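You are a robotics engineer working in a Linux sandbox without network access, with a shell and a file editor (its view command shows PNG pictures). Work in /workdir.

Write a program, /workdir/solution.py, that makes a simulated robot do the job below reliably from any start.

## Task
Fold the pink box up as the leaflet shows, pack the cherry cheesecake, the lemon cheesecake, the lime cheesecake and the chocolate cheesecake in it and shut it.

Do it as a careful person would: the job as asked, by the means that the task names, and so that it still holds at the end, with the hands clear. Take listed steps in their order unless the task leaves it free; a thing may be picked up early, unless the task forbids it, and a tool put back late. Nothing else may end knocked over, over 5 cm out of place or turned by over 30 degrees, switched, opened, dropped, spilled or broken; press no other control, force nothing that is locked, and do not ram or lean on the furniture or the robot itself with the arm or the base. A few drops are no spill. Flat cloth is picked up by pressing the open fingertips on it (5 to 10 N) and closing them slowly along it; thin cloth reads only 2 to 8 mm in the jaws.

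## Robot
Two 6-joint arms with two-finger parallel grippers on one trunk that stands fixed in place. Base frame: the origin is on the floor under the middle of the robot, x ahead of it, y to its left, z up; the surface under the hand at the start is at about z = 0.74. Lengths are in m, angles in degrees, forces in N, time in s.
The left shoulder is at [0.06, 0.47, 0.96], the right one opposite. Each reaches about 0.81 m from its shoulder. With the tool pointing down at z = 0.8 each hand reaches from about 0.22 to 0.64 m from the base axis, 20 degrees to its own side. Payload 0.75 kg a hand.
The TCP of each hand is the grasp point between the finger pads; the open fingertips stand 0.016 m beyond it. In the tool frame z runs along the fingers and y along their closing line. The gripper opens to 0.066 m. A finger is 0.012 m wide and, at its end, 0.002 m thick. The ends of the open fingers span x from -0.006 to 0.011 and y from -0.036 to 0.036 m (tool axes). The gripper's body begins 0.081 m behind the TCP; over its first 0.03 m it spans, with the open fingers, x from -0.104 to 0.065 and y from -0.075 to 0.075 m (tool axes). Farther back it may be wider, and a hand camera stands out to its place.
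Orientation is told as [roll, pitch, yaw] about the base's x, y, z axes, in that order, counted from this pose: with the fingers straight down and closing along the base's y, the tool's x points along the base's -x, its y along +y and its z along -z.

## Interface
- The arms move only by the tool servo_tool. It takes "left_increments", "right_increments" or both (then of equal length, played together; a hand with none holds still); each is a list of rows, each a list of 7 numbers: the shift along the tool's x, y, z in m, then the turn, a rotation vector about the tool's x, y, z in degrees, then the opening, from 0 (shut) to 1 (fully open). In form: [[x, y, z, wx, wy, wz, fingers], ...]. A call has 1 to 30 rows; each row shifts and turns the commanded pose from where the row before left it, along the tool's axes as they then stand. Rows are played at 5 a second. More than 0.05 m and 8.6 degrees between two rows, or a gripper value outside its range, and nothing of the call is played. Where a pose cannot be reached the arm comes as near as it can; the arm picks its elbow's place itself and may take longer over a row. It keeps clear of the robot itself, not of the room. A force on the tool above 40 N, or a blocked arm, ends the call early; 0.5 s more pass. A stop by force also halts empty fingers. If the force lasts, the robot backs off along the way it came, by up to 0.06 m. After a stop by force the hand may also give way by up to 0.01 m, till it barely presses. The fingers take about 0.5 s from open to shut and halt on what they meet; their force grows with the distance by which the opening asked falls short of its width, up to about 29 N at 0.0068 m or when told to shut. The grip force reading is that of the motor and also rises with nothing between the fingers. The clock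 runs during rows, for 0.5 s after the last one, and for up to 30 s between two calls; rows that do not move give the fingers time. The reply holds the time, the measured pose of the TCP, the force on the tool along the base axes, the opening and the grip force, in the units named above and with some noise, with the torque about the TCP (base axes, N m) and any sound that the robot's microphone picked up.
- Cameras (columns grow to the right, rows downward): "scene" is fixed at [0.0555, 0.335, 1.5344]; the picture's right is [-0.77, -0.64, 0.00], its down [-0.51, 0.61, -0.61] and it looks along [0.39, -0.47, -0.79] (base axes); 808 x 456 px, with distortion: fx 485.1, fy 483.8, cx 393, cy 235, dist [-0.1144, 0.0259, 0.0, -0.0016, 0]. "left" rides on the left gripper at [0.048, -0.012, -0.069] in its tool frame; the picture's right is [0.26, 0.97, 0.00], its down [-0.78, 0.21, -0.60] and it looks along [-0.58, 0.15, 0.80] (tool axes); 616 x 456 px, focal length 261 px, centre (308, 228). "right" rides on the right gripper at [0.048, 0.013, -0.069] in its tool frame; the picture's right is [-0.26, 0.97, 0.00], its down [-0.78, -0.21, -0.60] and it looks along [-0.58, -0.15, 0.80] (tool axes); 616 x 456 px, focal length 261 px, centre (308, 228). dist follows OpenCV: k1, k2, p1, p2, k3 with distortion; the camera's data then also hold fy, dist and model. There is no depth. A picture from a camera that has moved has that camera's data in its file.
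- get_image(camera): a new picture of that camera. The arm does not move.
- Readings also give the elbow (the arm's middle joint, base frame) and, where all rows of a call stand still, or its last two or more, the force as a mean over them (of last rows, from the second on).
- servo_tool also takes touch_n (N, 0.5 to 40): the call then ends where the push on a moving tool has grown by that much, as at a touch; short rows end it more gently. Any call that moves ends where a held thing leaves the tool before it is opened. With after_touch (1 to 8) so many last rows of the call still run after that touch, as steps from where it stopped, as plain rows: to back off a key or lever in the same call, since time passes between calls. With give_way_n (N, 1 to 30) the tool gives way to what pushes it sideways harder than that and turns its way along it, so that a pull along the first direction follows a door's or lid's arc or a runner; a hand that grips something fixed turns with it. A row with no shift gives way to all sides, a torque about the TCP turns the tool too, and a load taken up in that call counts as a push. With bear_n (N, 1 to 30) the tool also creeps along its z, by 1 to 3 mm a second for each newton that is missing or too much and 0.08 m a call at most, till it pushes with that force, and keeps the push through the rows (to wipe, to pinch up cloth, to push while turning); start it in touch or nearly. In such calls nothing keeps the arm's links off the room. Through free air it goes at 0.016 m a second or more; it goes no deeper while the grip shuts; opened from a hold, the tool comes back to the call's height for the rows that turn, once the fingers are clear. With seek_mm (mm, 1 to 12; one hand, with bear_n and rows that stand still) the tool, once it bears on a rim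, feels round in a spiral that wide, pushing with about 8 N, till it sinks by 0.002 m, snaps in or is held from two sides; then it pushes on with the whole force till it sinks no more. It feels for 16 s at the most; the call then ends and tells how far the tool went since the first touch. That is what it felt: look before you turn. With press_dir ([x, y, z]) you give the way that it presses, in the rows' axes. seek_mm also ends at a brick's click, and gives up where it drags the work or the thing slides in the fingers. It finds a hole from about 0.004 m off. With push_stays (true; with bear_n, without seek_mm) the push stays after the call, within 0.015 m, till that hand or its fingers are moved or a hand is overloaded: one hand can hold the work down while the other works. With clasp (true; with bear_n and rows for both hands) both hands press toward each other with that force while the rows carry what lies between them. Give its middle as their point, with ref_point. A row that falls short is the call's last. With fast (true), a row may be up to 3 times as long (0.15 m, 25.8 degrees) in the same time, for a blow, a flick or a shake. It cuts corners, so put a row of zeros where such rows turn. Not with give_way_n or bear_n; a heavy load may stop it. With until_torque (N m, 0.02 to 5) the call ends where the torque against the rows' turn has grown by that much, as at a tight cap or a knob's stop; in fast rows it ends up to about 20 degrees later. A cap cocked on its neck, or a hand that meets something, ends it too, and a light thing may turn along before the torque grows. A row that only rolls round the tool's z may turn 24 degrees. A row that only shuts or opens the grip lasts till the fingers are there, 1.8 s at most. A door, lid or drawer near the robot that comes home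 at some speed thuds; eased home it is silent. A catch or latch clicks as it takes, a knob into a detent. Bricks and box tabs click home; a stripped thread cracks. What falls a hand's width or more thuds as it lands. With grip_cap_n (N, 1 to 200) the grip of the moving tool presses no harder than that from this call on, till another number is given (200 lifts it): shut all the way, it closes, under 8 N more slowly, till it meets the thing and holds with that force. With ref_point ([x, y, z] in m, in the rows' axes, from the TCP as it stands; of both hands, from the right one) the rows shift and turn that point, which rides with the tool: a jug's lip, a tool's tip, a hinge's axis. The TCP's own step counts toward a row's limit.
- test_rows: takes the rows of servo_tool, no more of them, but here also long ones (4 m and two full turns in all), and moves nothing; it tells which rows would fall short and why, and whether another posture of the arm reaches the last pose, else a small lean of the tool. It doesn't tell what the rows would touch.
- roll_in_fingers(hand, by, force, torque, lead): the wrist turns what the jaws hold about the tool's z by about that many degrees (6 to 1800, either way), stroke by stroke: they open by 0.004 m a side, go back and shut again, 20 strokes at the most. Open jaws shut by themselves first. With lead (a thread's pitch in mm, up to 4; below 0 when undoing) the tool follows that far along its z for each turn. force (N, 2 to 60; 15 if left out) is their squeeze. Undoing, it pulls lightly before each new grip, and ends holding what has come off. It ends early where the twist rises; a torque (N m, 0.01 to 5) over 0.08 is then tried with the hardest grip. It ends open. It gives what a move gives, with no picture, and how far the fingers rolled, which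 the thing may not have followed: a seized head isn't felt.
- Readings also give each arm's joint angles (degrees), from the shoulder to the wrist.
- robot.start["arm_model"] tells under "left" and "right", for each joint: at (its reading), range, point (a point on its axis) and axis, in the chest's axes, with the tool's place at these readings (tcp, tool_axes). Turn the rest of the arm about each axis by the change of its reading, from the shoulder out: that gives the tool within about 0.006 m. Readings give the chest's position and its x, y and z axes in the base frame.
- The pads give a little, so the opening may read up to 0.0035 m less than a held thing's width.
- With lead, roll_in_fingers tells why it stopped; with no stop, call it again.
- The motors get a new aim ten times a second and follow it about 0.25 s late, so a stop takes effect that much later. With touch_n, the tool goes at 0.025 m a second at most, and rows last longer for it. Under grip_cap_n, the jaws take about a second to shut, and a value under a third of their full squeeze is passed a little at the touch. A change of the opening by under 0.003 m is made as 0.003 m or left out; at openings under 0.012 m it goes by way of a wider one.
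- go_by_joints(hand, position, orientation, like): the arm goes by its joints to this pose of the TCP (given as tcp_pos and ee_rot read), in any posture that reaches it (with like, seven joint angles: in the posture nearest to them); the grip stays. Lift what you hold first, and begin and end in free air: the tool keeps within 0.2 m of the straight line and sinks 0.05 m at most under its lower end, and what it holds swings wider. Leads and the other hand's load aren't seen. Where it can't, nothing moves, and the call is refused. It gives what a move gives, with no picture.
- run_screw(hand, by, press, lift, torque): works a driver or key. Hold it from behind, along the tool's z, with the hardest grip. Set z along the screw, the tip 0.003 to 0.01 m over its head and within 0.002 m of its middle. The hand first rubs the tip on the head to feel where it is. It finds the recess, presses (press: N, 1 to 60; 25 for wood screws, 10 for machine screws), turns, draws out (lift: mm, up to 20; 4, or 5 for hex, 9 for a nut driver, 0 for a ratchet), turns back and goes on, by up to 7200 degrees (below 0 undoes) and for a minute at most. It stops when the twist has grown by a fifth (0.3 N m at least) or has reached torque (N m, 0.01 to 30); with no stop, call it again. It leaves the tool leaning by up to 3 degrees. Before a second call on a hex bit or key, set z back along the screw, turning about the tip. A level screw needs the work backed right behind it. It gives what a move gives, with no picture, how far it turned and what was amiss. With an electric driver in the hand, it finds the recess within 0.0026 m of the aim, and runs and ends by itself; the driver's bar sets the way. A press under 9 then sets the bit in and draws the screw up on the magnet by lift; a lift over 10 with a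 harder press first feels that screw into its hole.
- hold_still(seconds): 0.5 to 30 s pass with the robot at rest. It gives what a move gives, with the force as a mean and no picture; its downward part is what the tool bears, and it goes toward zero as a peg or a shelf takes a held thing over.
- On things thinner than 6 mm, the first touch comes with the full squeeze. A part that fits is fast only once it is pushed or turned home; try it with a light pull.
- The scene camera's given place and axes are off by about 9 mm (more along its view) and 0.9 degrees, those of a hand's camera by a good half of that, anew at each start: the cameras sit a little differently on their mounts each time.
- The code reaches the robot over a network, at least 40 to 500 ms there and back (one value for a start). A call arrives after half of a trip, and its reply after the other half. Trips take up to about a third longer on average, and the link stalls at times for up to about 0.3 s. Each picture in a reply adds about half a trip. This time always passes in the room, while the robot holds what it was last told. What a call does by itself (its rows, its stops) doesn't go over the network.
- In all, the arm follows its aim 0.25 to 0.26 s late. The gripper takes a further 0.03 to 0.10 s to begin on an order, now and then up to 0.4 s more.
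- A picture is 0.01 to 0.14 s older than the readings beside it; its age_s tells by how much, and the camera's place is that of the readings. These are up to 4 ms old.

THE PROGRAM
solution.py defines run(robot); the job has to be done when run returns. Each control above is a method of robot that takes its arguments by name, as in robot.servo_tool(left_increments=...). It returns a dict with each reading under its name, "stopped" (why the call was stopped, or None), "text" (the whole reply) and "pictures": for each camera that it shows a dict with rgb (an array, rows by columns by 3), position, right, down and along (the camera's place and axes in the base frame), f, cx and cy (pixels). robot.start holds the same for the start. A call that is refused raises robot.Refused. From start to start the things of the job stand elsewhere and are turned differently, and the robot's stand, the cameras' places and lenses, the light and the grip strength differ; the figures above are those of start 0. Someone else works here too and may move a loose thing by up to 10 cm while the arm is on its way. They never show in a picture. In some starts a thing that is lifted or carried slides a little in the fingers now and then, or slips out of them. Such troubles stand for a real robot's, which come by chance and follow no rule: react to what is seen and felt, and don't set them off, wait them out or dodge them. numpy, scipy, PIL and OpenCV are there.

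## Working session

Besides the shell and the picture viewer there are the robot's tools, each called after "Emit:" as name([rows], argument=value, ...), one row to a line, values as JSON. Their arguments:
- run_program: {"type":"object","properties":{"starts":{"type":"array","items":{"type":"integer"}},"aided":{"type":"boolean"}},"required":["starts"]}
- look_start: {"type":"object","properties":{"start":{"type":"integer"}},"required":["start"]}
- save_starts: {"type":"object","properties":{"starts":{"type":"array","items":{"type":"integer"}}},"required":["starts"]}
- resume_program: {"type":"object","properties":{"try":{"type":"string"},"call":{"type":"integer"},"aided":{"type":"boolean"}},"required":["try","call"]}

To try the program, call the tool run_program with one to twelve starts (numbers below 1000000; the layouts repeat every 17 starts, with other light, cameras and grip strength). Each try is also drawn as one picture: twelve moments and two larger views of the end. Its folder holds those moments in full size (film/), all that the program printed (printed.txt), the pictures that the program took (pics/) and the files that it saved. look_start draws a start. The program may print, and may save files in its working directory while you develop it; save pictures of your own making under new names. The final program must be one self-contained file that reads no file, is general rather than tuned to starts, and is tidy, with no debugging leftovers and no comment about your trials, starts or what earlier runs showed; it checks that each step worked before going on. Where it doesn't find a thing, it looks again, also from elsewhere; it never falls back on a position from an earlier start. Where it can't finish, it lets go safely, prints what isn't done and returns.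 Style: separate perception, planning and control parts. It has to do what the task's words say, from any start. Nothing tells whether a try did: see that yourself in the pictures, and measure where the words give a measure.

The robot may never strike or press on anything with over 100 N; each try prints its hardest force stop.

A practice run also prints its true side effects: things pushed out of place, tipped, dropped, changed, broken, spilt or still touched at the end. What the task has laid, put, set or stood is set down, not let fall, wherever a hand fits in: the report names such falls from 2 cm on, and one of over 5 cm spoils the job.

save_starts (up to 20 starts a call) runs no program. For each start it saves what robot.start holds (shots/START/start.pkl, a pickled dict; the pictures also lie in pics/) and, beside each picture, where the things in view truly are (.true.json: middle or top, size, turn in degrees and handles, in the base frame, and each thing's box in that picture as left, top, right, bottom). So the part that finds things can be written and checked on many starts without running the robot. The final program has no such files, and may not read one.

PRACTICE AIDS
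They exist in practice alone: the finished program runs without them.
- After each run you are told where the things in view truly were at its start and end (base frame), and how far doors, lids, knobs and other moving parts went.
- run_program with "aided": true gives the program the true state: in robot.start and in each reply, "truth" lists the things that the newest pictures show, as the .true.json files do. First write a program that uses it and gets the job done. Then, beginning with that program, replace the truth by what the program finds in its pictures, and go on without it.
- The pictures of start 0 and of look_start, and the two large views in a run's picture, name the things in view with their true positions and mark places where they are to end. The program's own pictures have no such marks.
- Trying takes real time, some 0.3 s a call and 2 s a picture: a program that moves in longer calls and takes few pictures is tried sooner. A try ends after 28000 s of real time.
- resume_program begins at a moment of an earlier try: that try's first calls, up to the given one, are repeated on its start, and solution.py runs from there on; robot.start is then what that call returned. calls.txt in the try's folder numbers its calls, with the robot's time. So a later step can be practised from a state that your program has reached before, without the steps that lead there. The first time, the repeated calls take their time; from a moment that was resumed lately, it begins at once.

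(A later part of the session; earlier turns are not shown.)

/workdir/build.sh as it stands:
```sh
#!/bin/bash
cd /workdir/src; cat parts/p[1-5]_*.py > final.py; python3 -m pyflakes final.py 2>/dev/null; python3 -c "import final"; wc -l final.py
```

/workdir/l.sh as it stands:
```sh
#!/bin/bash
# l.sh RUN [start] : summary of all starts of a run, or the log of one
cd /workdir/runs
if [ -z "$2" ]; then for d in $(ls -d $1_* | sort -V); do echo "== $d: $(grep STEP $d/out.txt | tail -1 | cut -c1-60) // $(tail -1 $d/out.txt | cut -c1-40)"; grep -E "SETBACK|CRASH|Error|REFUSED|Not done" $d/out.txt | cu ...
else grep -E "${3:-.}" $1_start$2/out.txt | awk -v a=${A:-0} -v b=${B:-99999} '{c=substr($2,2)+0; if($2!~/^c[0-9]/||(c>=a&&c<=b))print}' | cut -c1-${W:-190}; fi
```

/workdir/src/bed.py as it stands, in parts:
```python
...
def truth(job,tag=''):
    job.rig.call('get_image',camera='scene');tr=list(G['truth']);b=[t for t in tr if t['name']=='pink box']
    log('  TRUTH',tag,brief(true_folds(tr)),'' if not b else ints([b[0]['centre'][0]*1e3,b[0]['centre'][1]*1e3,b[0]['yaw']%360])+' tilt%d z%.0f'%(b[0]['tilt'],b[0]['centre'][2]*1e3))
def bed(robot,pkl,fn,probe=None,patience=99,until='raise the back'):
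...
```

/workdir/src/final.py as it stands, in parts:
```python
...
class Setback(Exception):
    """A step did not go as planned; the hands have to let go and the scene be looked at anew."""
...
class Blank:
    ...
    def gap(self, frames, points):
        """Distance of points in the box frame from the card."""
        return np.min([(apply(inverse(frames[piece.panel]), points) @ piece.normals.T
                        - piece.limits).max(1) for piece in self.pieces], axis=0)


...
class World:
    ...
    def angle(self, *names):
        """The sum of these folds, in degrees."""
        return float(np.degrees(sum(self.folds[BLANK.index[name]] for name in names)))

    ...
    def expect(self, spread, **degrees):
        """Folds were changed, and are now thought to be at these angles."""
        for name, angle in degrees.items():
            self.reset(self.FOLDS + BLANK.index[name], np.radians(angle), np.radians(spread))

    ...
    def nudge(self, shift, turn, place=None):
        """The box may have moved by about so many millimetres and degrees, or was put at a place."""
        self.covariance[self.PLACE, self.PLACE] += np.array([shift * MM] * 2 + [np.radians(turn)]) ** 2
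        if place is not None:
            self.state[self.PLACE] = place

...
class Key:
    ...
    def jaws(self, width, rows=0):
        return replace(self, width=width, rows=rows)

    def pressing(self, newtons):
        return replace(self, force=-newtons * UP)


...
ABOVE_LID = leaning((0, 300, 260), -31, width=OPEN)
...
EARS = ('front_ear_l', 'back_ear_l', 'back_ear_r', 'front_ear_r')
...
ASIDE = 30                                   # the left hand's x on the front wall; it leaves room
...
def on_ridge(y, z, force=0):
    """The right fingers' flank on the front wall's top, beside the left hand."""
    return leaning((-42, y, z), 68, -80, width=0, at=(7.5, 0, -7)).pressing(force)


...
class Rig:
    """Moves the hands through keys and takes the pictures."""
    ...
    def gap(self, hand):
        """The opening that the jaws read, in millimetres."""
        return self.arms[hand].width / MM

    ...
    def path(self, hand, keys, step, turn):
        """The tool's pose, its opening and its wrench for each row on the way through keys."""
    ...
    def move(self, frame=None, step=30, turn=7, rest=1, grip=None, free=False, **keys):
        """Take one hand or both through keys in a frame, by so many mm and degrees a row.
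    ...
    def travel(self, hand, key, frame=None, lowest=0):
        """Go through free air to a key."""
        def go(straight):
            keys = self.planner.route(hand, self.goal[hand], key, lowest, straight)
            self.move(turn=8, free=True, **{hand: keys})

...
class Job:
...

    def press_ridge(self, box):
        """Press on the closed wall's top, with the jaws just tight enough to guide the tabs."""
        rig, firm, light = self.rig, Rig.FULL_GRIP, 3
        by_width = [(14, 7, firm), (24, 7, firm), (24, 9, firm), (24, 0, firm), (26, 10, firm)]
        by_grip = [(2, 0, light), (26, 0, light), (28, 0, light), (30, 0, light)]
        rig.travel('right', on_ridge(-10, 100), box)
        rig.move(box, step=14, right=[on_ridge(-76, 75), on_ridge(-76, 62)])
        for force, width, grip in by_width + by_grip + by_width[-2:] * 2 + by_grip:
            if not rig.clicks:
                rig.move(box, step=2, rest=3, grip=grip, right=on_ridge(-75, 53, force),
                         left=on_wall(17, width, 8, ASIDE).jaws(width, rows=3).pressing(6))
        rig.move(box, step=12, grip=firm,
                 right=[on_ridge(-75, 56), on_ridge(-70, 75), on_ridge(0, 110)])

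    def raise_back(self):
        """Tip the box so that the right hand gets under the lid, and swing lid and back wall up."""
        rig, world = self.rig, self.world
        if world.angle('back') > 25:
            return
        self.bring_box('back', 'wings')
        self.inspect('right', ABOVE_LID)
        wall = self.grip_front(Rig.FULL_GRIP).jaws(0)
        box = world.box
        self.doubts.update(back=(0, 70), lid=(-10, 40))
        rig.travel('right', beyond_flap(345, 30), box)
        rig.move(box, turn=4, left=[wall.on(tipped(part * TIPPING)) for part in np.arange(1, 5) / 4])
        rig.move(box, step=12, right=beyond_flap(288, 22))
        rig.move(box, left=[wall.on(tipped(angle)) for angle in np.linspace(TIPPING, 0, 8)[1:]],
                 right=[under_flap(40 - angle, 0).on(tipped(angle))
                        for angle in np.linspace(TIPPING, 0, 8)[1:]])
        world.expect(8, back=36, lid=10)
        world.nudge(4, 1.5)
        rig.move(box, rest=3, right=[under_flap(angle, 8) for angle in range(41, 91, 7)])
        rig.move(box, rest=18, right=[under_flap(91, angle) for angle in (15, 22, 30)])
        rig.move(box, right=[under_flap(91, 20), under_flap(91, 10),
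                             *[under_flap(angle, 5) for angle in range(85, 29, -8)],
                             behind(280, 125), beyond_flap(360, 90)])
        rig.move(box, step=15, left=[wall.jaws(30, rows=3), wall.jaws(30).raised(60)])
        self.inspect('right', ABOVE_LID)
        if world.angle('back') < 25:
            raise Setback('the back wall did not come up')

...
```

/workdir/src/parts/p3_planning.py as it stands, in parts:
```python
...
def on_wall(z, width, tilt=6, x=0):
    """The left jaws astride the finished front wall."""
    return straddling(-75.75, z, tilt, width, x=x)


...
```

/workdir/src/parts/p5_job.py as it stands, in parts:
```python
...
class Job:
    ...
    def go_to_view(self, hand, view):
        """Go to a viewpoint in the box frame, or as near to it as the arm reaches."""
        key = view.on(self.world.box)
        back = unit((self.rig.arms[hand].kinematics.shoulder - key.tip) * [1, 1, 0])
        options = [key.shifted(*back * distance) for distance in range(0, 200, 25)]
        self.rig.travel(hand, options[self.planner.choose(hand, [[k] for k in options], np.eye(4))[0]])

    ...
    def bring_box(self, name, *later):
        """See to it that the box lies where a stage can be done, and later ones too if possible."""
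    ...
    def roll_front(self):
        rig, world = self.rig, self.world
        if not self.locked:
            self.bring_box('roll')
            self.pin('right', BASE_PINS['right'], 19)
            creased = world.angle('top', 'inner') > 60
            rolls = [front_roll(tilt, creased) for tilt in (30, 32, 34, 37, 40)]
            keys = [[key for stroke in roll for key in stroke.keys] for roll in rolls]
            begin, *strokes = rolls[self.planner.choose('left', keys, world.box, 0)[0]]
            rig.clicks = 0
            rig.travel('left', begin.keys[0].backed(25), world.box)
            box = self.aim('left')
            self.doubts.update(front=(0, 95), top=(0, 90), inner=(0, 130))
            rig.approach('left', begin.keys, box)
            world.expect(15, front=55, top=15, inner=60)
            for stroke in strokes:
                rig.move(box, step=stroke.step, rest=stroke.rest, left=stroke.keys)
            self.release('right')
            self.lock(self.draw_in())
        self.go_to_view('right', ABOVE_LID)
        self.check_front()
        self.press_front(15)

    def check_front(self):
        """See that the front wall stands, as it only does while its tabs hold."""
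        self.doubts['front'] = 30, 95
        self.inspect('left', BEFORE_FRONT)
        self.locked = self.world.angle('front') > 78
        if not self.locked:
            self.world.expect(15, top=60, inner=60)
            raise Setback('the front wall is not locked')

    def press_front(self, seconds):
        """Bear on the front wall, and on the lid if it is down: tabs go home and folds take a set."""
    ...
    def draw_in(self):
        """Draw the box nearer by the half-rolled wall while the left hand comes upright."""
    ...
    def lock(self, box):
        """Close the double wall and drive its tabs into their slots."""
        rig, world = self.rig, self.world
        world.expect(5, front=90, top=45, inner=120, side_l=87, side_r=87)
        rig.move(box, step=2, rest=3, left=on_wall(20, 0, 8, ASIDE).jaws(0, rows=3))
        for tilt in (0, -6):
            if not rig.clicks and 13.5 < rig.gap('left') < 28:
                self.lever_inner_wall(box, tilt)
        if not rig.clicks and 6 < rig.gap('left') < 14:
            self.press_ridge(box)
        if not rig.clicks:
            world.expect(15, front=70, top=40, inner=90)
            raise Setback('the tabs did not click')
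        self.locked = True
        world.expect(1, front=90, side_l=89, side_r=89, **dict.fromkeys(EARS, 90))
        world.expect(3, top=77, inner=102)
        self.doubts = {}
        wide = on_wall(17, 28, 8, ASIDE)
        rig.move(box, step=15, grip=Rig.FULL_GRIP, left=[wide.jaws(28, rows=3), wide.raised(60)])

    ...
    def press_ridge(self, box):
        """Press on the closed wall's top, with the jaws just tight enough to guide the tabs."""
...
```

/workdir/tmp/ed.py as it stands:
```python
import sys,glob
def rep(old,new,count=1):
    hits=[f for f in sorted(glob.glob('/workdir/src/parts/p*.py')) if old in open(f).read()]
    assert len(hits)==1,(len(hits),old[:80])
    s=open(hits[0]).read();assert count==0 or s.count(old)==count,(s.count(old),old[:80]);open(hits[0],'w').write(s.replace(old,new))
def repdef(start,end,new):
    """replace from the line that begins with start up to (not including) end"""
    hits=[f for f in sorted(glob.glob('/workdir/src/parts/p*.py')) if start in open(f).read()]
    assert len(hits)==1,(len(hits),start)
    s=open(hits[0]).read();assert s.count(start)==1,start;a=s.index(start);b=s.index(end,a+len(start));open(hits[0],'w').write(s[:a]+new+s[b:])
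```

```bash
cd /workdir; W=200 ./l.sh 080 310
```

```text
 577 c1   TRUTH  sR84 sL84 bR90 bL89 fR87 fL85 T36 I78 [367 -98 184] tilt0 z742
 670 c2     m recover.travel.go l tip [-20 -305 195] err [-1 1 5] F [1 -1 -3] w66.1 sq0
 671 c3     m go_to_view.travel.go r tip [-1 58 175] err [-1 -2 5] F [-4 -4 -1] w66.1 sq0
 671 c4   see recover.inspect r ok 188/233 s0.000 c3279 1.7s E[363 -98 184] sR84 sL85 bR90 bL89 fR89 fL89 F54 T29 I87 | T[367 -98 184] OFF I78 fL85 T36
 671 c4 STEP roll the inner wall over the ears 18:25:24 cpu 3
 681 c5     m pin.travel.go r tip [10 1 88] err [-5 -5 19] F [-1 -1 2] w66.1 sq0
 682 c7   see pin.aim.glance r ok 117/119 s0.000 c9155 0.2s E[364 -98 184] sR84 sL85 bR90 bL89 fR89 fL89 F54 T29 I86 | T[367 -98 184] OFF I78 T36
 684 c8     m roll_front.pin.approach r tip [14 5 15] err [-1 -0 1] F [-1 -1 2] w50.2 sq0
 687 c9     m roll_front.pin r tip [16 6 4] err [1 1 -1] F [1 0 17] w49.8 sq0
 690 c10     m roll_front.travel.go l tip [27 -170 86] err [-3 4 14] F [-1 0 2] w60.0 sq0
 692 c12   see roll_front.aim.glance l ok 49/49 s0.000 c1542 0.2s E[364 -99 184] sR84 sL85 bR90 bL89 fR89 fL89 F54 T31 I83 | T[367 -98 184] OFF T36 I78
 694 c13     m roll_front.approach l tip [32 -138 46] err [2 -2 -5] F [2 -4 3] w60.0 sq0
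 695 c14     m roll_front.approach l tip [31 -136 49] err [1 -0 -2] F [-2 2 -2] w60.0 sq0
 696 c15     m roll_front.approach l tip [30 -137 50] err [0 -1 -1] F [-4 3 -4] w60.0 sq0
 700 c16     m roll_front l tip [31 -66 41] err [1 -1 -3] F [3 -7 3] w60.4 sq2
 700 c17       probe sR83 sL83 bR90 bL89 fR87 F68 T36 I74
 704 c18   ! roll_front.play stopped in row 10 (left hand): the held thing left the tool; the commanded pose is now the measured one
 706 c20     m roll_front l tip [31 -71 23] err [1 -2 -0] F [2 -5 11] w21.7 sq27
 706 c21       probe sR87 sL87 bR90 bL89 fR90 F89 T53 I107
 710 c22     m roll_front.release r tip [15 6 90] err [-0 1 0] F [0 1 -4] w50.2 sq0
 710 c22   station ['lock'] [363 -79 184] 25 0.1s
 711 c23   ! roll_front.draw_in.play stopped in row 2 (left hand): the held thing left the tool; the commanded pose is now the measured one
 716 c26   ! roll_front.draw_in.play stopped in row 6 (left hand): the held thing left the tool; the commanded pose is now the measured one
 719 c29     m roll_front.draw_in l tip [30 -93 21] err [0 0 -1] F [2 -6 1] w12.9 sq2
 719 c30       probe sR88 sL88 bR90 bL89 fR90 F90 T57 I118
 721 c31     m roll_front.lock l tip [30 -75 20] err [-0 1 0] F [1 -4 1] w8.4 sq28
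 721 c32       probe sR88 sL88 bR90 bL89 fR90 F90 T61 I119
 731 c34     m press_ridge.travel.go r tip [-40 -19 104] err [0 0 0] F [6 2 3] w0.0 sq25
 733 c35     m roll_front.lock.press_ridge r tip [-39 -86 66] err [1 -1 0] F [5 4 3] w0.0 sq26
 733 c36       probe sR88 sL88 bR90 bL89 fR90 F90 T61 I118
 736 c37     m roll_front.lock.press_ridge l tip [30 -76 16] err [0 -0 -1] F [2 -5 9] w8.7 sq11
 736 c37     m roll_front.lock.press_ridge r tip [-40 -86 59] err [0 -2 1] F [4 2 17] w0.0 sq26
 736 c38       probe sR88 sL88 bR90 bL89 fR90 F90 T63 I117
 739 c39     m roll_front.lock.press_ridge l tip [30 -76 16] err [0 -0 -1] F [1 -3 7] w8.7 sq11
 739 c39     m roll_front.lock.press_ridge r tip [-40 -86 58] err [0 -2 1] F [-1 -1 23] w0.0 sq25
 739 c40       probe sR88 sL88 bR90 bL89 fR90 F90 T67 I113
 742 c41     m roll_front.lock.press_ridge l tip [30 -76 16] err [0 -0 -1] F [1 -1 1] w10.3 sq10
 742 c41     m roll_front.lock.press_ridge r tip [-40 -85 58] err [0 -1 1] F [-0 1 26] w0.0 sq26
 742 c42       probe sR88 sL88 bR90 bL89 fR90 F90 T70 I108 B-3
 745 c43     m roll_front.lock.press_ridge l tip [30 -76 15] err [0 -1 -2] F [-0 0 0] w8.4 sq29
 745 c43     m roll_front.lock.press_ridge r tip [-40 -85 58] err [0 -1 1] F [-1 -0 25] w0.0 sq25
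 745 c44       probe sR88 sL88 bR90 bL89 fR90 F90 T74 I106 B-3
 747 c45     m roll_front.lock.press_ridge l tip [30 -76 15] err [0 -0 -2] F [-0 1 -0] w10.3 sq1
 747 c45     m roll_front.lock.press_ridge r tip [-40 -85 57] err [0 -1 -0] F [-0 -0 24] w0.0 sq25
 747 c46       probe sR89 sL89 bR90 bL89 fR90 F90 T80 I99 B-3
 750 c47     m roll_front.lock.press_ridge l tip [30 -76 16] err [0 -0 -1] F [1 -1 2] w8.7 sq12
 750 c47     m roll_front.lock.press_ridge r tip [-40 -85 58] err [0 -1 0] F [4 4 7] w0.0 sq25
 750 c48       probe sR89 sL89 bR90 bL89 fR90 F90 T81 I100 B-3
 753 c49     m roll_front.lock.press_ridge l tip [30 -76 15] err [0 -1 -2] F [-1 1 0] w8.7 sq13
 753 c49     m roll_front.lock.press_ridge r tip [-40 -85 57] err [0 -1 -0] F [-3 -2 24] w0.0 sq25
 753 c50       probe sR89 sL89 bR90 bL89 fR90 F90 T81 I100 B-3
 755 c51     m roll_front.lock.press_ridge l tip [30 -76 15] err [0 -1 -2] F [0 0 -0] w8.7 sq12
 755 c51     m roll_front.lock.press_ridge r tip [-40 -85 57] err [0 -1 -0] F [-1 -1 26] w0.0 sq25
 755 c52       probe sR89 sL89 bR90 bL89 fR90 F90 T81 I100 B-3
 758 c53     m roll_front.lock.press_ridge l tip [30 -76 15] err [0 -1 -2] F [0 0 0] w8.7 sq13
 758 c53     m roll_front.lock.press_ridge r tip [-40 -85 57] err [0 -1 -0] F [-1 -1 26] w0.0 sq25
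 758 c54       probe sR89 sL89 bR90 bL89 fR90 F90 T81 I100 B-3
 760 c55     m roll_front.lock.press_ridge l tip [30 -76 15] err [0 -1 -2] F [1 0 0] w8.7 sq13
 760 c55     m roll_front.lock.press_ridge r tip [-40 -85 57] err [0 -1 -0] F [-2 -1 26] w0.0 sq25
 760 c56       probe sR89 sL89 bR90 bL89 fR90 F90 T81 I100 B-3
 762 c57     m roll_front.lock.press_ridge l tip [30 -76 15] err [0 -1 -2] F [0 -1 -0] w9.5 sq1
 762 c57     m roll_front.lock.press_ridge r tip [-40 -85 57] err [0 -1 -0] F [1 1 25] w0.0 sq25
 762 c58       probe sR89 sL89 bR90 bL89 fR90 F90 T81 I100 B-3
 765 c59     m roll_front.lock.press_ridge l tip [30 -76 15] err [0 -1 -2] F [-0 0 -0] w8.4 sq30
 765 c59     m roll_front.lock.press_ridge r tip [-40 -85 57] err [0 -1 -0] F [1 0 25] w0.0 sq26
 765 c60       probe sR89 sL89 bR90 bL89 fR90 F90 T81 I100 B-3
 768 c61     m roll_front.lock.press_ridge l tip [30 -76 15] err [0 -1 -2] F [-0 0 -0] w10.3 sq0
 768 c61     m roll_front.lock.press_ridge r tip [-40 -86 57] err [0 -1 -0] F [1 1 26] w0.0 sq25
 768 c62       probe sR89 sL89 bR90 bL89 fR90 F90 T81 I100 B-3
 770 c63     m roll_front.lock.press_ridge l tip [30 -76 16] err [0 -1 -1] F [2 -4 1] w8.7 sq13
 770 c63     m roll_front.lock.press_ridge r tip [-40 -86 57] err [0 -2 0] F [5 4 6] w0.0 sq25
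 770 c64       probe sR89 sL89 bR90 bL89 fR90 F90 T81 I100 B-3
 773 c65     m roll_front.lock.press_ridge l tip [30 -76 16] err [0 -1 -1] F [1 -2 -0] w8.7 sq14
 773 c65     m roll_front.lock.press_ridge r tip [-40 -86 57] err [-0 -2 -0] F [-4 -1 23] w0.0 sq25
 773 c66       probe sR89 sL89 bR90 bL89 fR90 F90 T81 I100 B-3
 776 c67     m roll_front.lock.press_ridge l tip [30 -76 15] err [0 -1 -2] F [1 -2 -0] w8.7 sq14
 776 c67     m roll_front.lock.press_ridge r tip [-41 -86 57] err [-0 -2 -1] F [-3 -1 25] w0.0 sq25
 776 c68       probe sR89 sL89 bR90 bL89 fR90 F90 T81 I100 B-3
 778 c69     m roll_front.lock.press_ridge l tip [30 -76 15] err [0 -0 -2] F [1 -2 -0] w8.7 sq13
 778 c69     m roll_front.lock.press_ridge r tip [-41 -86 57] err [-0 -2 -1] F [-2 -1 26] w0.0 sq25
 778 c70       probe sR89 sL89 bR90 bL89 fR90 F90 T81 I100 B-3
 783 c71     m roll_front.lock.press_ridge r tip [-38 -9 112] err [2 -0 -2] F [-3 -2 -3] w0.0 sq25
 783 c72       probe sR89 sL89 bR90 bL89 fR90 F90 T81 I100 B-3
 783 c72 SETBACK roll the inner wall over the ears : the tabs did not click @ roll_front:2416 lock:2467
 783 c72 PRINT roll the inner wall over the ears: the tabs did not click
 786 c73     m recover.let_go l tip [30 -85 78] err [-0 -1 2] F [-3 6 -3] w24.7 sq0
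 789 c74     m recover.let_go r tip [-49 46 134] err [1 -0 -3] F [-5 -3 -2] w16.0 sq0
 792 c75     m recover.travel.go l tip [-16 -269 191] err [-0 -0 1] F [-4 4 -0] w65.7 sq0
 796 c76     m go_to_view.travel.go r tip [1 60 170] err [1 -0 0] F [-5 -5 0] w66.1 sq0
 796 c77   see recover.inspect r ok 150/188 s0.000 c3018 1.0s E[364 -79 184] sR89 sL90 bR90 bL89 fR89 fL89 F93 T16 I59 | T[367 -80 184] OFF T79 I100
 805 c78     m pin.travel.go r tip [15 5 70] err [0 -1 1] F [-1 -1 2] w66.1 sq0
 805 c79   see pin.aim.glance r ok 101/180 s0.009 c8764 0.2s E[364 -79 184] sR90 sL90 bR89 bL89 fR89 fL89 F93 T16 I59 | T[367 -80 184] OFF T79 I100 F90
 808 c80     m roll_front.pin.approach r tip [16 5 14] err [1 -1 0] F [-1 -1 2] w50.2 sq0
 810 c81     m roll_front.pin r tip [17 6 3] err [2 0 -1] F [-1 -2 18] w49.8 sq0
 814 c82     m roll_front.travel.go l tip [31 -174 70] err [1 -0 -3] F [-1 1 1] w59.7 sq0
 814 c83   see roll_front.aim.glance l ok 86/87 s0.000 c1728 0.2s E[365 -80 184] sR90 sL90 bR89 bL89 fR89 fL89 F91 T30 I50 | T[367 -79 184] OFF I100 T79
 816 c84     m roll_front.approach l tip [32 -137 49] err [2 -1 -1] F [2 -4 2] w59.7 sq0
 818 c85     m roll_front.approach l tip [30 -136 50] err [0 0 -0] F [-0 -2 -0] w59.7 sq0
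 821 c86     m roll_front l tip [32 -64 45] err [2 1 0] F [3 -4 2] w59.7 sq0
 821 c87       probe sR89 sL89 bR90 bL89 F90 T79 I100
 825 c88     m roll_front l tip [32 -71 23] err [2 -2 -0] F [5 -9 10] w22.4 sq4
 825 c89       probe sR89 sL89 bR90 bL89 F90 T79 I100
 828 c90     m roll_front.release r tip [16 4 89] err [1 -1 -1] F [0 -0 -3] w50.2 sq0
 828 c90   station ['lock'] [343 -61 184] 10 0.2s
 830 c91   ! roll_front.draw_in.play stopped in row 2 (left hand): the held thing left the tool; the commanded pose is now the measured one
 834 c94     m roll_front.draw_in l tip [49 -93 24] err [-1 0 2] F [3 -7 1] w12.2 sq1
 834 c95       probe sR89 sL89 bR90 bL89 F90 T79 I100
 837 c96     m roll_front.lock l tip [30 -73 24] err [-0 2 4] F [3 -6 2] w8.4 sq32
 837 c97       probe sR89 sL89 bR90 bL89 F90 T80 I101
 846 c99     m press_ridge.travel.go r tip [-39 -19 103] err [2 -0 -2] F [-1 -1 2] w0.0 sq25
 848 c100     m roll_front.lock.press_ridge r tip [-40 -86 68] err [1 -1 1] F [4 3 3] w0.0 sq25
 848 c101       probe sR89 sL89 bR89 bL89 F90 T80 I101
 851 c102     m roll_front.lock.press_ridge l tip [29 -72 23] err [-1 4 6] F [1 -2 11] w8.7 sq13
 851 c102     m roll_front.lock.press_ridge r tip [-39 -85 56] err [2 -0 -1] F [2 2 15] w0.0 sq25
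 851 c103       probe sR89 sL89 bR89 bL89 F90 T80 I101
 854 c104     m roll_front.lock.press_ridge l tip [29 -71 23] err [-1 4 6] F [1 -2 11] w8.7 sq13
 854 c104     m roll_front.lock.press_ridge r tip [-39 -85 56] err [1 -1 -1] F [-0 -0 22] w0.0 sq26
 854 c105       probe sR89 sL89 bR89 bL88 F90 T80 I100
 858 c106     m roll_front.lock.press_ridge l tip [29 -71 23] err [-1 4 6] F [0 -0 0] w9.9 sq0
 858 c106     m roll_front.lock.press_ridge r tip [-39 -85 56] err [1 -1 -1] F [-0 0 25] w0.0 sq25
 858 c107       probe sR89 sL89 bR89 bL88 F90 T80 I100
 860 c108     m roll_front.lock.press_ridge l tip [29 -71 23] err [-1 4 6] F [0 -0 0] w8.4 sq31
 860 c108     m roll_front.lock.press_ridge r tip [-39 -85 56] err [1 -1 -1] F [-1 -1 24] w0.0 sq25
 860 c109       probe sR89 sL89 bR89 bL88 F90 T81 I100
 863 c110     m roll_front.lock.press_ridge l tip [29 -71 23] err [-1 4 6] F [0 0 0] w10.3 sq0
 863 c110     m roll_front.lock.press_ridge r tip [-39 -85 56] err [1 -1 -1] F [3 2 25] w0.0 sq25
 863 c111       probe sR89 sL89 bR89 bL88 F90 T81 I100
 866 c112     m roll_front.lock.press_ridge l tip [29 -71 23] err [-1 5 6] F [-1 2 4] w8.7 sq13
 866 c112     m roll_front.lock.press_ridge r tip [-39 -85 57] err [1 -1 -1] F [4 3 4] w0.0 sq25
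 866 c113       probe sR89 sL89 bR89 bL88 F90 T81 I100
 869 c114     m roll_front.lock.press_ridge l tip [29 -71 23] err [-1 5 6] F [-1 3 -0] w8.7 sq13
 869 c114     m roll_front.lock.press_ridge r tip [-39 -85 56] err [1 -1 -1] F [-3 -2 23] w0.0 sq25
 869 c115       probe sR89 sL89 bR89 bL88 F90 T81 I100
 871 c116     m roll_front.lock.press_ridge l tip [29 -71 23] err [-1 5 6] F [-0 2 1] w8.7 sq13
 871 c116     m roll_front.lock.press_ridge r tip [-39 -85 56] err [1 -1 -1] F [-2 -2 25] w0.0 sq24
 871 c117       probe sR89 sL89 bR89 bL88 F90 T81 I100
 874 c118     m roll_front.lock.press_ridge l tip [29 -71 23] err [-1 4 6] F [-0 2 0] w8.7 sq12
 874 c118     m roll_front.lock.press_ridge r tip [-39 -85 56] err [1 -1 -2] F [-1 -2 25] w0.0 sq25
 874 c119       probe sR89 sL89 bR89 bL88 F90 T81 I100
 876 c120     m roll_front.lock.press_ridge l tip [29 -71 23] err [-1 4 6] F [-1 2 1] w8.7 sq14
 876 c120     m roll_front.lock.press_ridge r tip [-39 -85 56] err [1 -1 -2] F [-0 -1 25] w0.0 sq24
 876 c121       probe sR89 sL89 bR89 bL88 F90 T81 I100
 879 c122     m roll_front.lock.press_ridge l tip [29 -72 23] err [-1 4 6] F [-0 1 -0] w9.9 sq1
 879 c122     m roll_front.lock.press_ridge r tip [-39 -85 56] err [1 -1 -1] F [1 -0 26] w0.0 sq25
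 879 c123       probe sR89 sL89 bR89 bL88 F90 T81 I100
 881 c124     m roll_front.lock.press_ridge l tip [29 -72 23] err [-1 4 6] F [0 0 0] w8.4 sq32
 881 c124     m roll_front.lock.press_ridge r tip [-39 -85 56] err [1 -1 -2] F [-0 -1 24] w0.0 sq25
 881 c125       probe sR89 sL89 bR89 bL88 F90 T81 I99
 884 c126     m roll_front.lock.press_ridge l tip [29 -71 23] err [-1 5 6] F [1 -2 -0] w10.6 sq1
 884 c126     m roll_front.lock.press_ridge r tip [-39 -85 56] err [1 -1 -2] F [0 1 26] w0.0 sq25
 884 c127       probe sR89 sL89 bR89 bL88 F90 T81 I99
 886 c128     m roll_front.lock.press_ridge l tip [29 -71 23] err [-1 5 6] F [-1 2 4] w8.7 sq13
 886 c128     m roll_front.lock.press_ridge r tip [-39 -85 56] err [1 -1 -1] F [3 2 4] w0.0 sq25
 886 c129       probe sR89 sL89 bR89 bL88 F90 T81 I99
 889 c130     m roll_front.lock.press_ridge l tip [29 -71 23] err [-1 5 6] F [-1 3 0] w8.7 sq13
 889 c130     m roll_front.lock.press_ridge r tip [-39 -85 56] err [1 -1 -2] F [-1 -1 23] w0.0 sq25
 889 c131       probe sR89 sL89 bR89 bL88 F90 T81 I99
 892 c132     m roll_front.lock.press_ridge l tip [29 -71 23] err [-1 5 6] F [-1 2 1] w8.7 sq12
 892 c132     m roll_front.lock.press_ridge r tip [-39 -85 56] err [1 -1 -2] F [-0 -1 25] w0.0 sq25
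 892 c133       probe sR89 sL89 bR89 bL88 F90 T81 I99
 894 c134     m roll_front.lock.press_ridge l tip [29 -71 23] err [-1 5 6] F [-0 2 0] w8.7 sq12
 894 c134     m roll_front.lock.press_ridge r tip [-39 -85 56] err [1 -1 -2] F [0 -1 25] w0.0 sq25
 894 c135       probe sR89 sL89 bR89 bL88 F90 T81 I99
 899 c136     m roll_front.lock.press_ridge r tip [-39 -9 112] err [1 1 -2] F [-5 -3 -3] w0.0 sq25
 899 c137       probe sR89 sL89 bR89 bL88 F90 T81 I99
 899 c137 SETBACK roll the inner wall over the ears : the tabs did not click @ roll_front:2416 lock:2467
 899 c137 PRINT roll the inner wall over the ears: the tabs did not click
 899 c137 EXIT
 899 c137 END 18:32:05
```

```bash
cd /workdir; for r in 075 076 077 078 079; do echo == $r; grep -E "TRUTH|heard" runs/${r}_start310/out.txt | cut -c1-150; done; grep -h "heard" runs/0[67]*/out.txt | sed 's/.*! //' | sort | uniq -c | sort -rn | head -20; grep -n -i "heard\|click" runs/072_start310/calls.txt runs/072_start310/printed.txt | head
```

```text
== 075
 577 c1   TRUTH start sR90 sL90 bR90 bL89 fL90 F91 T58 I121 [369 -121 184] tilt9 z754
== 076
 627 c3   TRUTH  sR90 sL90 bR90 bL89 fR90 fL90 F91 T58 I121 [369 -121 184] tilt9 z754
 632 c6   TRUTH  sR90 sL90 bR90 bL89 fR90 fL90 F90 T62 I118 [370 -121 185] tilt9 z754
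 635 c8   TRUTH  sR90 sL90 bR90 bL89 fR90 fL90 F90 T68 I112 [370 -121 185] tilt9 z754
 637 c9   ! play heard: click, click
 637 c10   TRUTH  sR90 sL89 bR90 bL89 fR90 fL90 F90 T82 I99 [367 -119 182] tilt7 z750
== 077
 577 c1   TRUTH  sR90 sL89 bR90 bL89 fR90 fL90 F90 T70 I108 [370 -121 184] tilt7 z751
== 078
 642 c3   TRUTH  sR89 sL89 bL89 fR90 fL90 F90 T70 I108 [368 -120 183] tilt6 z749
 644 c5   TRUTH (2, 5) sR89 sL89 bL89 fR90 fL90 F90 T69 I111 [367 -119 183] tilt5 z748
 647 c7   TRUTH (14, 5) sR89 sL89 bL89 fR90 fL90 F90 T69 I111 [367 -119 183] tilt4 z747
 649 c9   TRUTH (26, 5) sR89 sL89 bL89 fR90 fL90 F90 T72 I108 [366 -118 183] tilt3 z745
 652 c11   TRUTH (2, 3) sR89 sL89 bL89 fR90 fL90 F90 T74 I106 [365 -118 183] tilt2 z745
 655 c13   TRUTH (26, 3) sR89 sL89 bL89 fR90 fL90 F90 T77 I103 [365 -118 183] tilt1 z743
 658 c15   TRUTH (2, 8) sR89 sL89 bL89 fR90 fL90 F90 T79 I101 [365 -118 183] tilt2 z744
 660 c17   TRUTH (26, 8) sR89 sL89 bL89 fR90 fL90 F90 T80 I101 [365 -118 183] tilt2 z744
== 079
 642 c3   TRUTH  sR89 sL89 bL89 fR90 fL90 F90 T70 I108 [368 -120 183] tilt6 z749
 644 c5   TRUTH (2, 3) sR89 sL89 bL89 fR90 fL90 F90 T69 I110 [367 -119 183] tilt4 z748
 647 c7   TRUTH (26, 3) sR89 sL89 bL89 fR90 fL90 F90 T76 I104 [367 -119 183] tilt3 z745
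 650 c8   ! play heard: click, click
 650 c9   TRUTH (26, 3) sR89 sL89 bL89 fR90 fL90 F90 T80 I100 [366 -119 183] tilt2 z744
 656 c12   TRUTH end sR89 sL89 bL89 fR90 fL90 F90 T79 I100 [367 -119 183] tilt0 z742
     30 lock.press_ridge.play heard: click, click
      2 play heard: click, click
runs/072_start310/printed.txt:1:roll the inner wall over the ears: the tabs did not click
runs/072_start310/printed.txt:2:roll the inner wall over the ears: the tabs did not click
runs/072_start310/printed.txt:3:roll the inner wall over the ears: the tabs did not click
runs/072_start310/printed.txt:4:roll the inner wall over the ears: the tabs did not click
runs/072_start310/printed.txt:5:roll the inner wall over the ears: the tabs did not click
runs/072_start310/printed.txt:7:roll the inner wall over the ears: the tabs did not click
runs/072_start310/printed.txt:8:roll the inner wall over the ears: the tabs did not click
```

```bash
cd /workdir/tmp; cat > e82.py <<'E'
from ed import *
rep("""        if not self.locked:
            self.bring_box('roll')
""","""        if not self.locked and not self.front_stands():
            self.bring_box('roll')
""")
rep("""            self.lock(self.draw_in())
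        self.go_to_view('right', ABOVE_LID)
        self.check_front()
        self.press_front(15)

""","""            self.lock(self.draw_in())
        world.expect(3, top=77, inner=102)
        self.doubts = {} if self.locked else dict(top=(20, 90), inner=(60, 125))
        self.go_to_view('right', ABOVE_LID)
        self.check_front()
        self.press_front(15)

    def front_stands(self):
        return 78 < self.world.angle('front') < 100

""")
rep("""        self.locked = self.world.angle('front') > 78
        if not self.locked:
            self.world.expect(15, top=60, inner=60)
""","""        self.locked = self.front_stands()
        if not self.locked:
            self.world.expect(15, top=40, inner=75)
""")
repdef("        if not rig.clicks and 6 < rig.gap('left') < 14:","        wide = on_wall(17, 28",'''        if not rig.clicks and not 6 < rig.gap('left') < 14:
            world.expect(15, front=70, top=40, inner=90)
            raise Setback('the inner wall did not come down')
        if not rig.clicks:
            self.press_ridge(box)
        self.locked = rig.clicks > 0
        world.expect(1, front=90, side_l=89, side_r=89, **dict.fromkeys(EARS, 90))
''')
rep('''        """Close the double wall and drive its tabs into their slots."""''','''        """Close the double wall, drive its tabs into their slots, and let it go."""''')
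E
python3 e82.py; ../build.sh; cd ..; sed -n '/    def roll_front/,/    def lever_inner_wall/p' src/parts/p5_job.py; grep -c . runs/080_start310/calls.txt; sed -n '1,3p;318,326p' runs/080_start310/calls.txt
cat > solution.py <<'E'
import sys;sys.path.insert(0,'/workdir/src')
from bed import *
def fn(job):
    rig,w=job.rig,job.world
    w.nudge(4,1,(.363,-.098,np.radians(184)))
    w.expect(1, front=90, side_l=89, side_r=89, **dict.fromkeys(EARS, 90))
    truth(job)
    job.run()
def run(robot):bed(robot,'073_start310/job_c0215_t576.6_step.pkl',fn,probe='roll_front$|lock$|draw_in',patience=2)
E
```

```text
2725 final.py
    def roll_front(self):
        rig, world = self.rig, self.world
        if not self.locked and not self.front_stands():
            self.bring_box('roll')
            self.pin('right', BASE_PINS['right'], 19)
            creased = world.angle('top', 'inner') > 60
            rolls = [front_roll(tilt, creased) for tilt in (30, 32, 34, 37, 40)]
            keys = [[key for stroke in roll for key in stroke.keys] for roll in rolls]
            begin, *strokes = rolls[self.planner.choose('left', keys, world.box, 0)[0]]
            rig.clicks = 0
            rig.travel('left', begin.keys[0].backed(25), world.box)
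            box = self.aim('left')
            self.doubts.update(front=(0, 95), top=(0, 90), inner=(0, 130))
            rig.approach('left', begin.keys, box)
            world.expect(15, front=55, top=15, inner=60)
            for stroke in strokes:
                rig.move(box, step=stroke.step, rest=stroke.rest, left=stroke.keys)
            self.release('right')
            self.lock(self.draw_in())
        world.expect(3, top=77, inner=102)
        self.doubts = {} if self.locked else dict(top=(20, 90), inner=(60, 125))
        self.go_to_view('right', ABOVE_LID)
        self.check_front()
        self.press_front(15)

    def front_stands(self):
        return 78 < self.world.angle('front') < 100

    def check_front(self):
        """See that the front wall stands, as it only does while its tabs hold."""
        self.doubts['front'] = 30, 95
        self.inspect('left', BEFORE_FRONT)
        self.locked = self.front_stands()
        if not self.locked:
            self.world.expect(15, top=40, inner=75)
            raise Setback('the front wall is not locked')

    def press_front(self, seconds):
        """Bear on the front wall, and on the lid if it is down: tabs go home and folds take a set."""
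        rig = self.rig
        key = self.planner.pick('left', [on_front_edge(tilt) for tilt in (3, 6, 9, 12)])
        rig.travel('left', key.raised(38), self.world.box)
        box = self.aim('left')
        rig.approach('left', key.raised(9), box, tolerance=1)
        rig.move(box, step=3, rest=3, left=[key.raised(2).pressing(4), key.pressing(24)])
        rig.wait(seconds)
        rig.move(box, step=10, left=[key.raised(2), key.raised(48)])
        self.world.nudge(2, 1)
        self.seated = True

    def draw_in(self):
        """Draw the box nearer by the half-rolled wall while the left hand comes upright."""
        place = self.planner.station(['lock'], self.planner.places_ahead('lock'), 0.008)[0]
        if place is None:
            raise Setback('there is no room to draw the box within reach')
        half = on_table((self.world.place + place) / 2)
        self.rig.move(step=8, turn=3, grip=Rig.FULL_GRIP, left=[
            straddling(-72, 27, 18, 17, x=ASIDE).on(half),
            straddling(-73, 22, 9, 14, x=ASIDE).on(on_table(place))])
        self.world.nudge(4, 1, place)
        return self.world.box

    def lock(self, box):
        """Close the double wall, drive its tabs into their slots, and let it go."""
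        rig, world = self.rig, self.world
        world.expect(5, front=90, top=45, inner=120, side_l=87, side_r=87)
        rig.move(box, step=2, rest=3, left=on_wall(20, 0, 8, ASIDE).jaws(0, rows=3))
        for tilt in (0, -6):
            if not rig.clicks and 13.5 < rig.gap('left') < 28:
                self.lever_inner_wall(box, tilt)
        if not rig.clicks and not 6 < rig.gap('left') < 14:
            world.expect(15, front=70, top=40, inner=90)
            raise Setback('the inner wall did not come down')
        if not rig.clicks:
            self.press_ridge(box)
        self.locked = rig.clicks > 0
        world.expect(1, front=90, side_l=89, side_r=89, **dict.fromkeys(EARS, 90))
        wide = on_wall(17, 28, 8, ASIDE)
        rig.move(box, step=15, grip=Rig.FULL_GRIP, left=[wide.jaws(28, rows=3), wide.raised(60)])

    def lever_inner_wall(self, box, least_tilt):
387
1 2.2 s go_by_joints
2 5.0 s go_by_joints
3 5.3 s get_image
318 775.9 s get_image
319 778.1 s servo_tool
320 778.4 s get_image
321 782.7 s servo_tool
322 783.0 s get_image
323 785.8 s servo_tool
324 788.6 s servo_tool
325 792.1 s servo_tool
326 796.5 s servo_tool
```

Emit:
resume_program(try="072_start310", call=250, aided=true)

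```text
start 310: the program ran to its end; ended at 827 s after 66 calls; force stops 0; side effects: none; picture: runs/081_start310/film.png
truly, at the start (base frame, m): pink box middle [0.416, -0.178, 0.741], turned -168.0 degrees; cherry cheesecake middle [0.618, 0.057, 0.762], turned 82.0 degrees; pink box inside top [0.417, -0.18, 0.743], turned -168.0 degrees; lemon cheesecake middle [0.539, 0.068, 0.762], turned 132.0 degrees; lime cheesecake middle [0.459, 0.08, 0.762], turned -178.0 degrees; chocolate cheesecake middle [0.38, 0.091, 0.762], turned -128.0 degrees; pink box back wall middle [0.438, -0.28, 0.741], turned to -0.0 degrees (shut 90.0, open 0.0); pink box right side middle [0.312, -0.2, 0.741], turned to -0.0 degrees (shut 90.0, open 0.0); pink box right back ear middle [0.334, -0.301, 0.741], turned to 0.0 degrees (shut 90.0, open 0.0); pink box left side middle [0.52, -0.156, 0.741], turned to -0.0 degrees (shut 90.0, open 0.0); pink box left back ear middle [0.541, -0.257, 0.741], turned to 0.0 degrees (shut 90.0, open 0.0); pink box front wall middle [0.395, -0.077, 0.741], turned to -0.0 degrees (shut 90.0, open 0.0); pink box lid middle [0.458, -0.376, 0.741], turned to 0.0 degrees (shut 90.0, open 0.0); pink box right front ear middle [0.291, -0.097, 0.741], turned to -0.0 degrees (shut 90.0, open 0.0); pink box right lid wing middle [0.365, -0.399, 0.741], turned to 0.0 degrees (shut 90.0, open 0.0); pink box wall top middle [0.389, -0.049, 0.741], turned to -0.0 degrees (shut 90.0, open 0.0)
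truly, at the end (base frame, m): pink box middle [0.366, -0.079, 0.742], turned -176.0 degrees; cherry cheesecake middle [0.618, 0.057, 0.762], turned 82.0 degrees; pink box inside top [0.366, -0.081, 0.743], turned -176.0 degrees; lemon cheesecake middle [0.539, 0.068, 0.762], turned 132.0 degrees; lime cheesecake middle [0.459, 0.08, 0.762], turned -178.0 degrees; chocolate cheesecake middle [0.38, 0.091, 0.762], turned -128.0 degrees; pink box wall top middle [0.36, -0.003, 0.791], turned to 84.2 degrees (shut 90.0, open 0.0); pink box inner wall middle [0.361, -0.007, 0.767], turned to 94.9 degrees (shut 90.0, open 0.0); pink box front wall middle [0.36, 0.0, 0.766], turned to 89.4 degrees (shut 90.0, open 0.0); pink box left side middle [0.448, -0.073, 0.766], turned to 89.1 degrees (shut 90.0, open 0.0); pink box right side middle [0.285, -0.085, 0.766], turned to 89.1 degrees (shut 90.0, open 0.0); pink box left back ear middle [0.426, -0.151, 0.766], turned to 88.8 degrees (shut 90.0, open 0.0); pink box right back ear middle [0.318, -0.159, 0.766], turned to 89.7 degrees (shut 90.0, open 0.0); cake board middle [0.499, 0.074, 0.745], turned 82.0 degrees; pink box back wall middle [0.374, -0.183, 0.742], turned to -0.1 degrees (shut 90.0, open 0.0); pink box lid flap middle [0.389, -0.375, 0.742], turned to 0.5 degrees (shut 90.0, open 0.0)
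truly, parts that move: pink box back wall turns from 90 (shut) to 0 (open) degrees: -0 at the start, -2.8 to 0.1 on the way, -0.1 at the end; pink box right side turns from 90 (shut) to 0 (open) degrees: -0 at the start, -0 to 89.1 on the way, 89.1 at the end; pink box right back ear turns from 90 (shut) to 0 (open) degrees: 0 at the start, 0 to 89.9 on the way, 89.7 at the end; pink box left side turns from 90 (shut) to 0 (open) degrees: -0 at the start, -0 to 89.1 on the way, 89.1 at the end; pink box left back ear turns from 90 (shut) to 0 (open) degrees: 0 at the start, 0 to 88.9 on the way, 88.8 at the end; pink box front wall turns from 90 (shut) to 0 (open) degrees: -0 at the start, -0 to 90.5 on the way, 89.4 at the end; pink box lid turns from 90 (shut) to 0 (open) degrees: 0 at the start, -0.1 to 0.2 on the way, -0 at the end; pink box right front ear turns from 90 (shut) to 0 (open) degrees: -0 at the start, -0 to 90.2 on the way, 89.6 at the end
```

```bash
cd /workdir; W=170 ./l.sh 081 310 "TRUTH|see|probe|heard|SETBACK|STEP|press_ridge l"
```

```text
 577 c1   TRUTH  sR84 sL84 bR90 bL89 fR87 fL85 T36 I78 [367 -98 184] tilt0 z742
 577 c1 STEP roll the inner wall over the ears 18:35:44 cpu 1
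 681 c7   see roll_front.check_front.inspect l ok 188/199 s0.000 c2048 1.3s E[362 -97 184] sR86 sL86 bR90 bL90 fR90 fL90 F54 T53 I66 | T[367 -98 184] OFF I78 T36 fL85
 681 c7 SETBACK roll the inner wall over the ears : the front wall is not locked @ roll_front:2420 check_front:2433
 693 c11   see recover.inspect r ok 179/205 s0.000 c3268 0.2s E[363 -97 184] sR85 sL85 bR90 bL89 fR90 fL90 F54 T39 I77 | T[367 -98 184] OFF fL85
 701 c13   see pin.aim.glance r ok 121/124 s0.000 c9138 0.1s E[363 -98 184] sR85 sL86 bR90 bL89 fR90 fL90 F53 T39 I77 | T[367 -98 184] OFF fL85
 710 c17   see roll_front.aim.glance l ok 46/46 s0.001 c1535 0.2s E[363 -98 184] sR85 sL86 bR90 bL89 fR90 fL90 F53 T39 I75 | T[367 -98 184]
 717 c21       probe sR83 sL83 bR90 bL89 fR87 F64 T36 I74
 723 c25       probe sR89 sL89 bR90 bL89 fR90 F88 T53 I108
 736 c34       probe sR88 sL88 bR90 bL89 fR90 F90 T57 I119
 739 c36       probe sR88 sL88 bR90 bL89 fR90 F90 T61 I119
 753 c40     m roll_front.lock.press_ridge l tip [30 -75 17] err [-0 1 0] F [0 -2 12] w8.4 sq25
 755 c41     m roll_front.lock.press_ridge l tip [30 -75 17] err [-0 1 -0] F [0 -1 11] w8.4 sq25
 759 c42     m roll_front.lock.press_ridge l tip [30 -75 17] err [-0 1 -0] F [0 -1 1] w8.4 sq30
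 761 c43     m roll_front.lock.press_ridge l tip [30 -75 17] err [-0 1 -0] F [0 -0 1] w8.4 sq30
 763 c44     m roll_front.lock.press_ridge l tip [30 -74 17] err [-0 2 0] F [0 1 -0] w10.6 sq0
 765 c45     m roll_front.lock.press_ridge l tip [30 -74 17] err [-0 1 0] F [-1 2 3] w8.7 sq12
 767 c46     m roll_front.lock.press_ridge l tip [30 -74 17] err [-0 1 -0] F [-1 3 0] w8.7 sq11
 769 c47     m roll_front.lock.press_ridge l tip [30 -74 17] err [-0 1 -0] F [-1 3 0] w8.7 sq12
 772 c48     m roll_front.lock.press_ridge l tip [30 -75 17] err [-0 1 -0] F [-1 3 0] w8.7 sq12
 774 c49     m roll_front.lock.press_ridge l tip [30 -75 17] err [0 1 -0] F [-0 3 0] w8.7 sq12
 776 c50   ! lock.press_ridge.play heard: click, click
 776 c50     m roll_front.lock.press_ridge l tip [30 -75 17] err [0 1 -0] F [-0 0 -1] w9.9 sq2
 782 c53       probe sR89 sL89 bR90 bL89 fR90 F90 T80 I100
 796 c57   see roll_front.check_front.inspect l ok 209/212 s0.000 c1727 0.4s E[363 -79 184] sR90 sL90 bR90 bL90 fR90 fL90 F90 T77 I102 | T[366 -79 184]
 799 c59   see press_front.aim.glance l ok 182/190 s0.000 c3815 0.3s E[364 -80 184] sR89 sL90 bR91 bL90 fR90 fL90 F90 T77 I102 | T[366 -79 184]
 827 c66 STEP raise the back wall 18:39:38 cpu 8
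```

```bash
cd /workdir/tmp; cat > e83.py <<'E'
from ed import *
repdef("    def press_ridge(self, box):","    def raise_back(self):",'''    def press_ridge(self, box):
        """Press on the closed wall's top while the jaws by turns guide the tabs and let them sink."""
        rig, firm, light = self.rig, Rig.FULL_GRIP, 3
        first = [(14, 7, firm), (24, 7, firm), (24, 9, firm)]
        by_turns = [(24, 0, firm), (26, 10, firm)] * 3
        lightly = [(2, 0, light), (26, 0, light), (28, 0, light), (30, 0, light)]
        rig.travel('right', on_ridge(-10, 100), box)
        rig.move(box, step=14, right=[on_ridge(-76, 75), on_ridge(-76, 62)])
        for force, width, grip in first + by_turns + lightly + by_turns:
            if not rig.clicks:
                rig.move(box, step=2, rest=3, grip=grip, right=on_ridge(-75, 53, force),
                         left=on_wall(17, width, 8, ASIDE).jaws(width, rows=3).pressing(6))
        rig.move(box, step=12, grip=firm,
                 right=[on_ridge(-75, 56), on_ridge(-70, 75), on_ridge(0, 110)])

''')
E
python3 e83.py; ../build.sh; cd ..; cp src/final.py solution.py; cp src/final.py tmp/final_082.py; cp -r src/parts tmp/parts_082; awk 'length>106' solution.py | wc -l
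```

```text
2726 final.py
5
```

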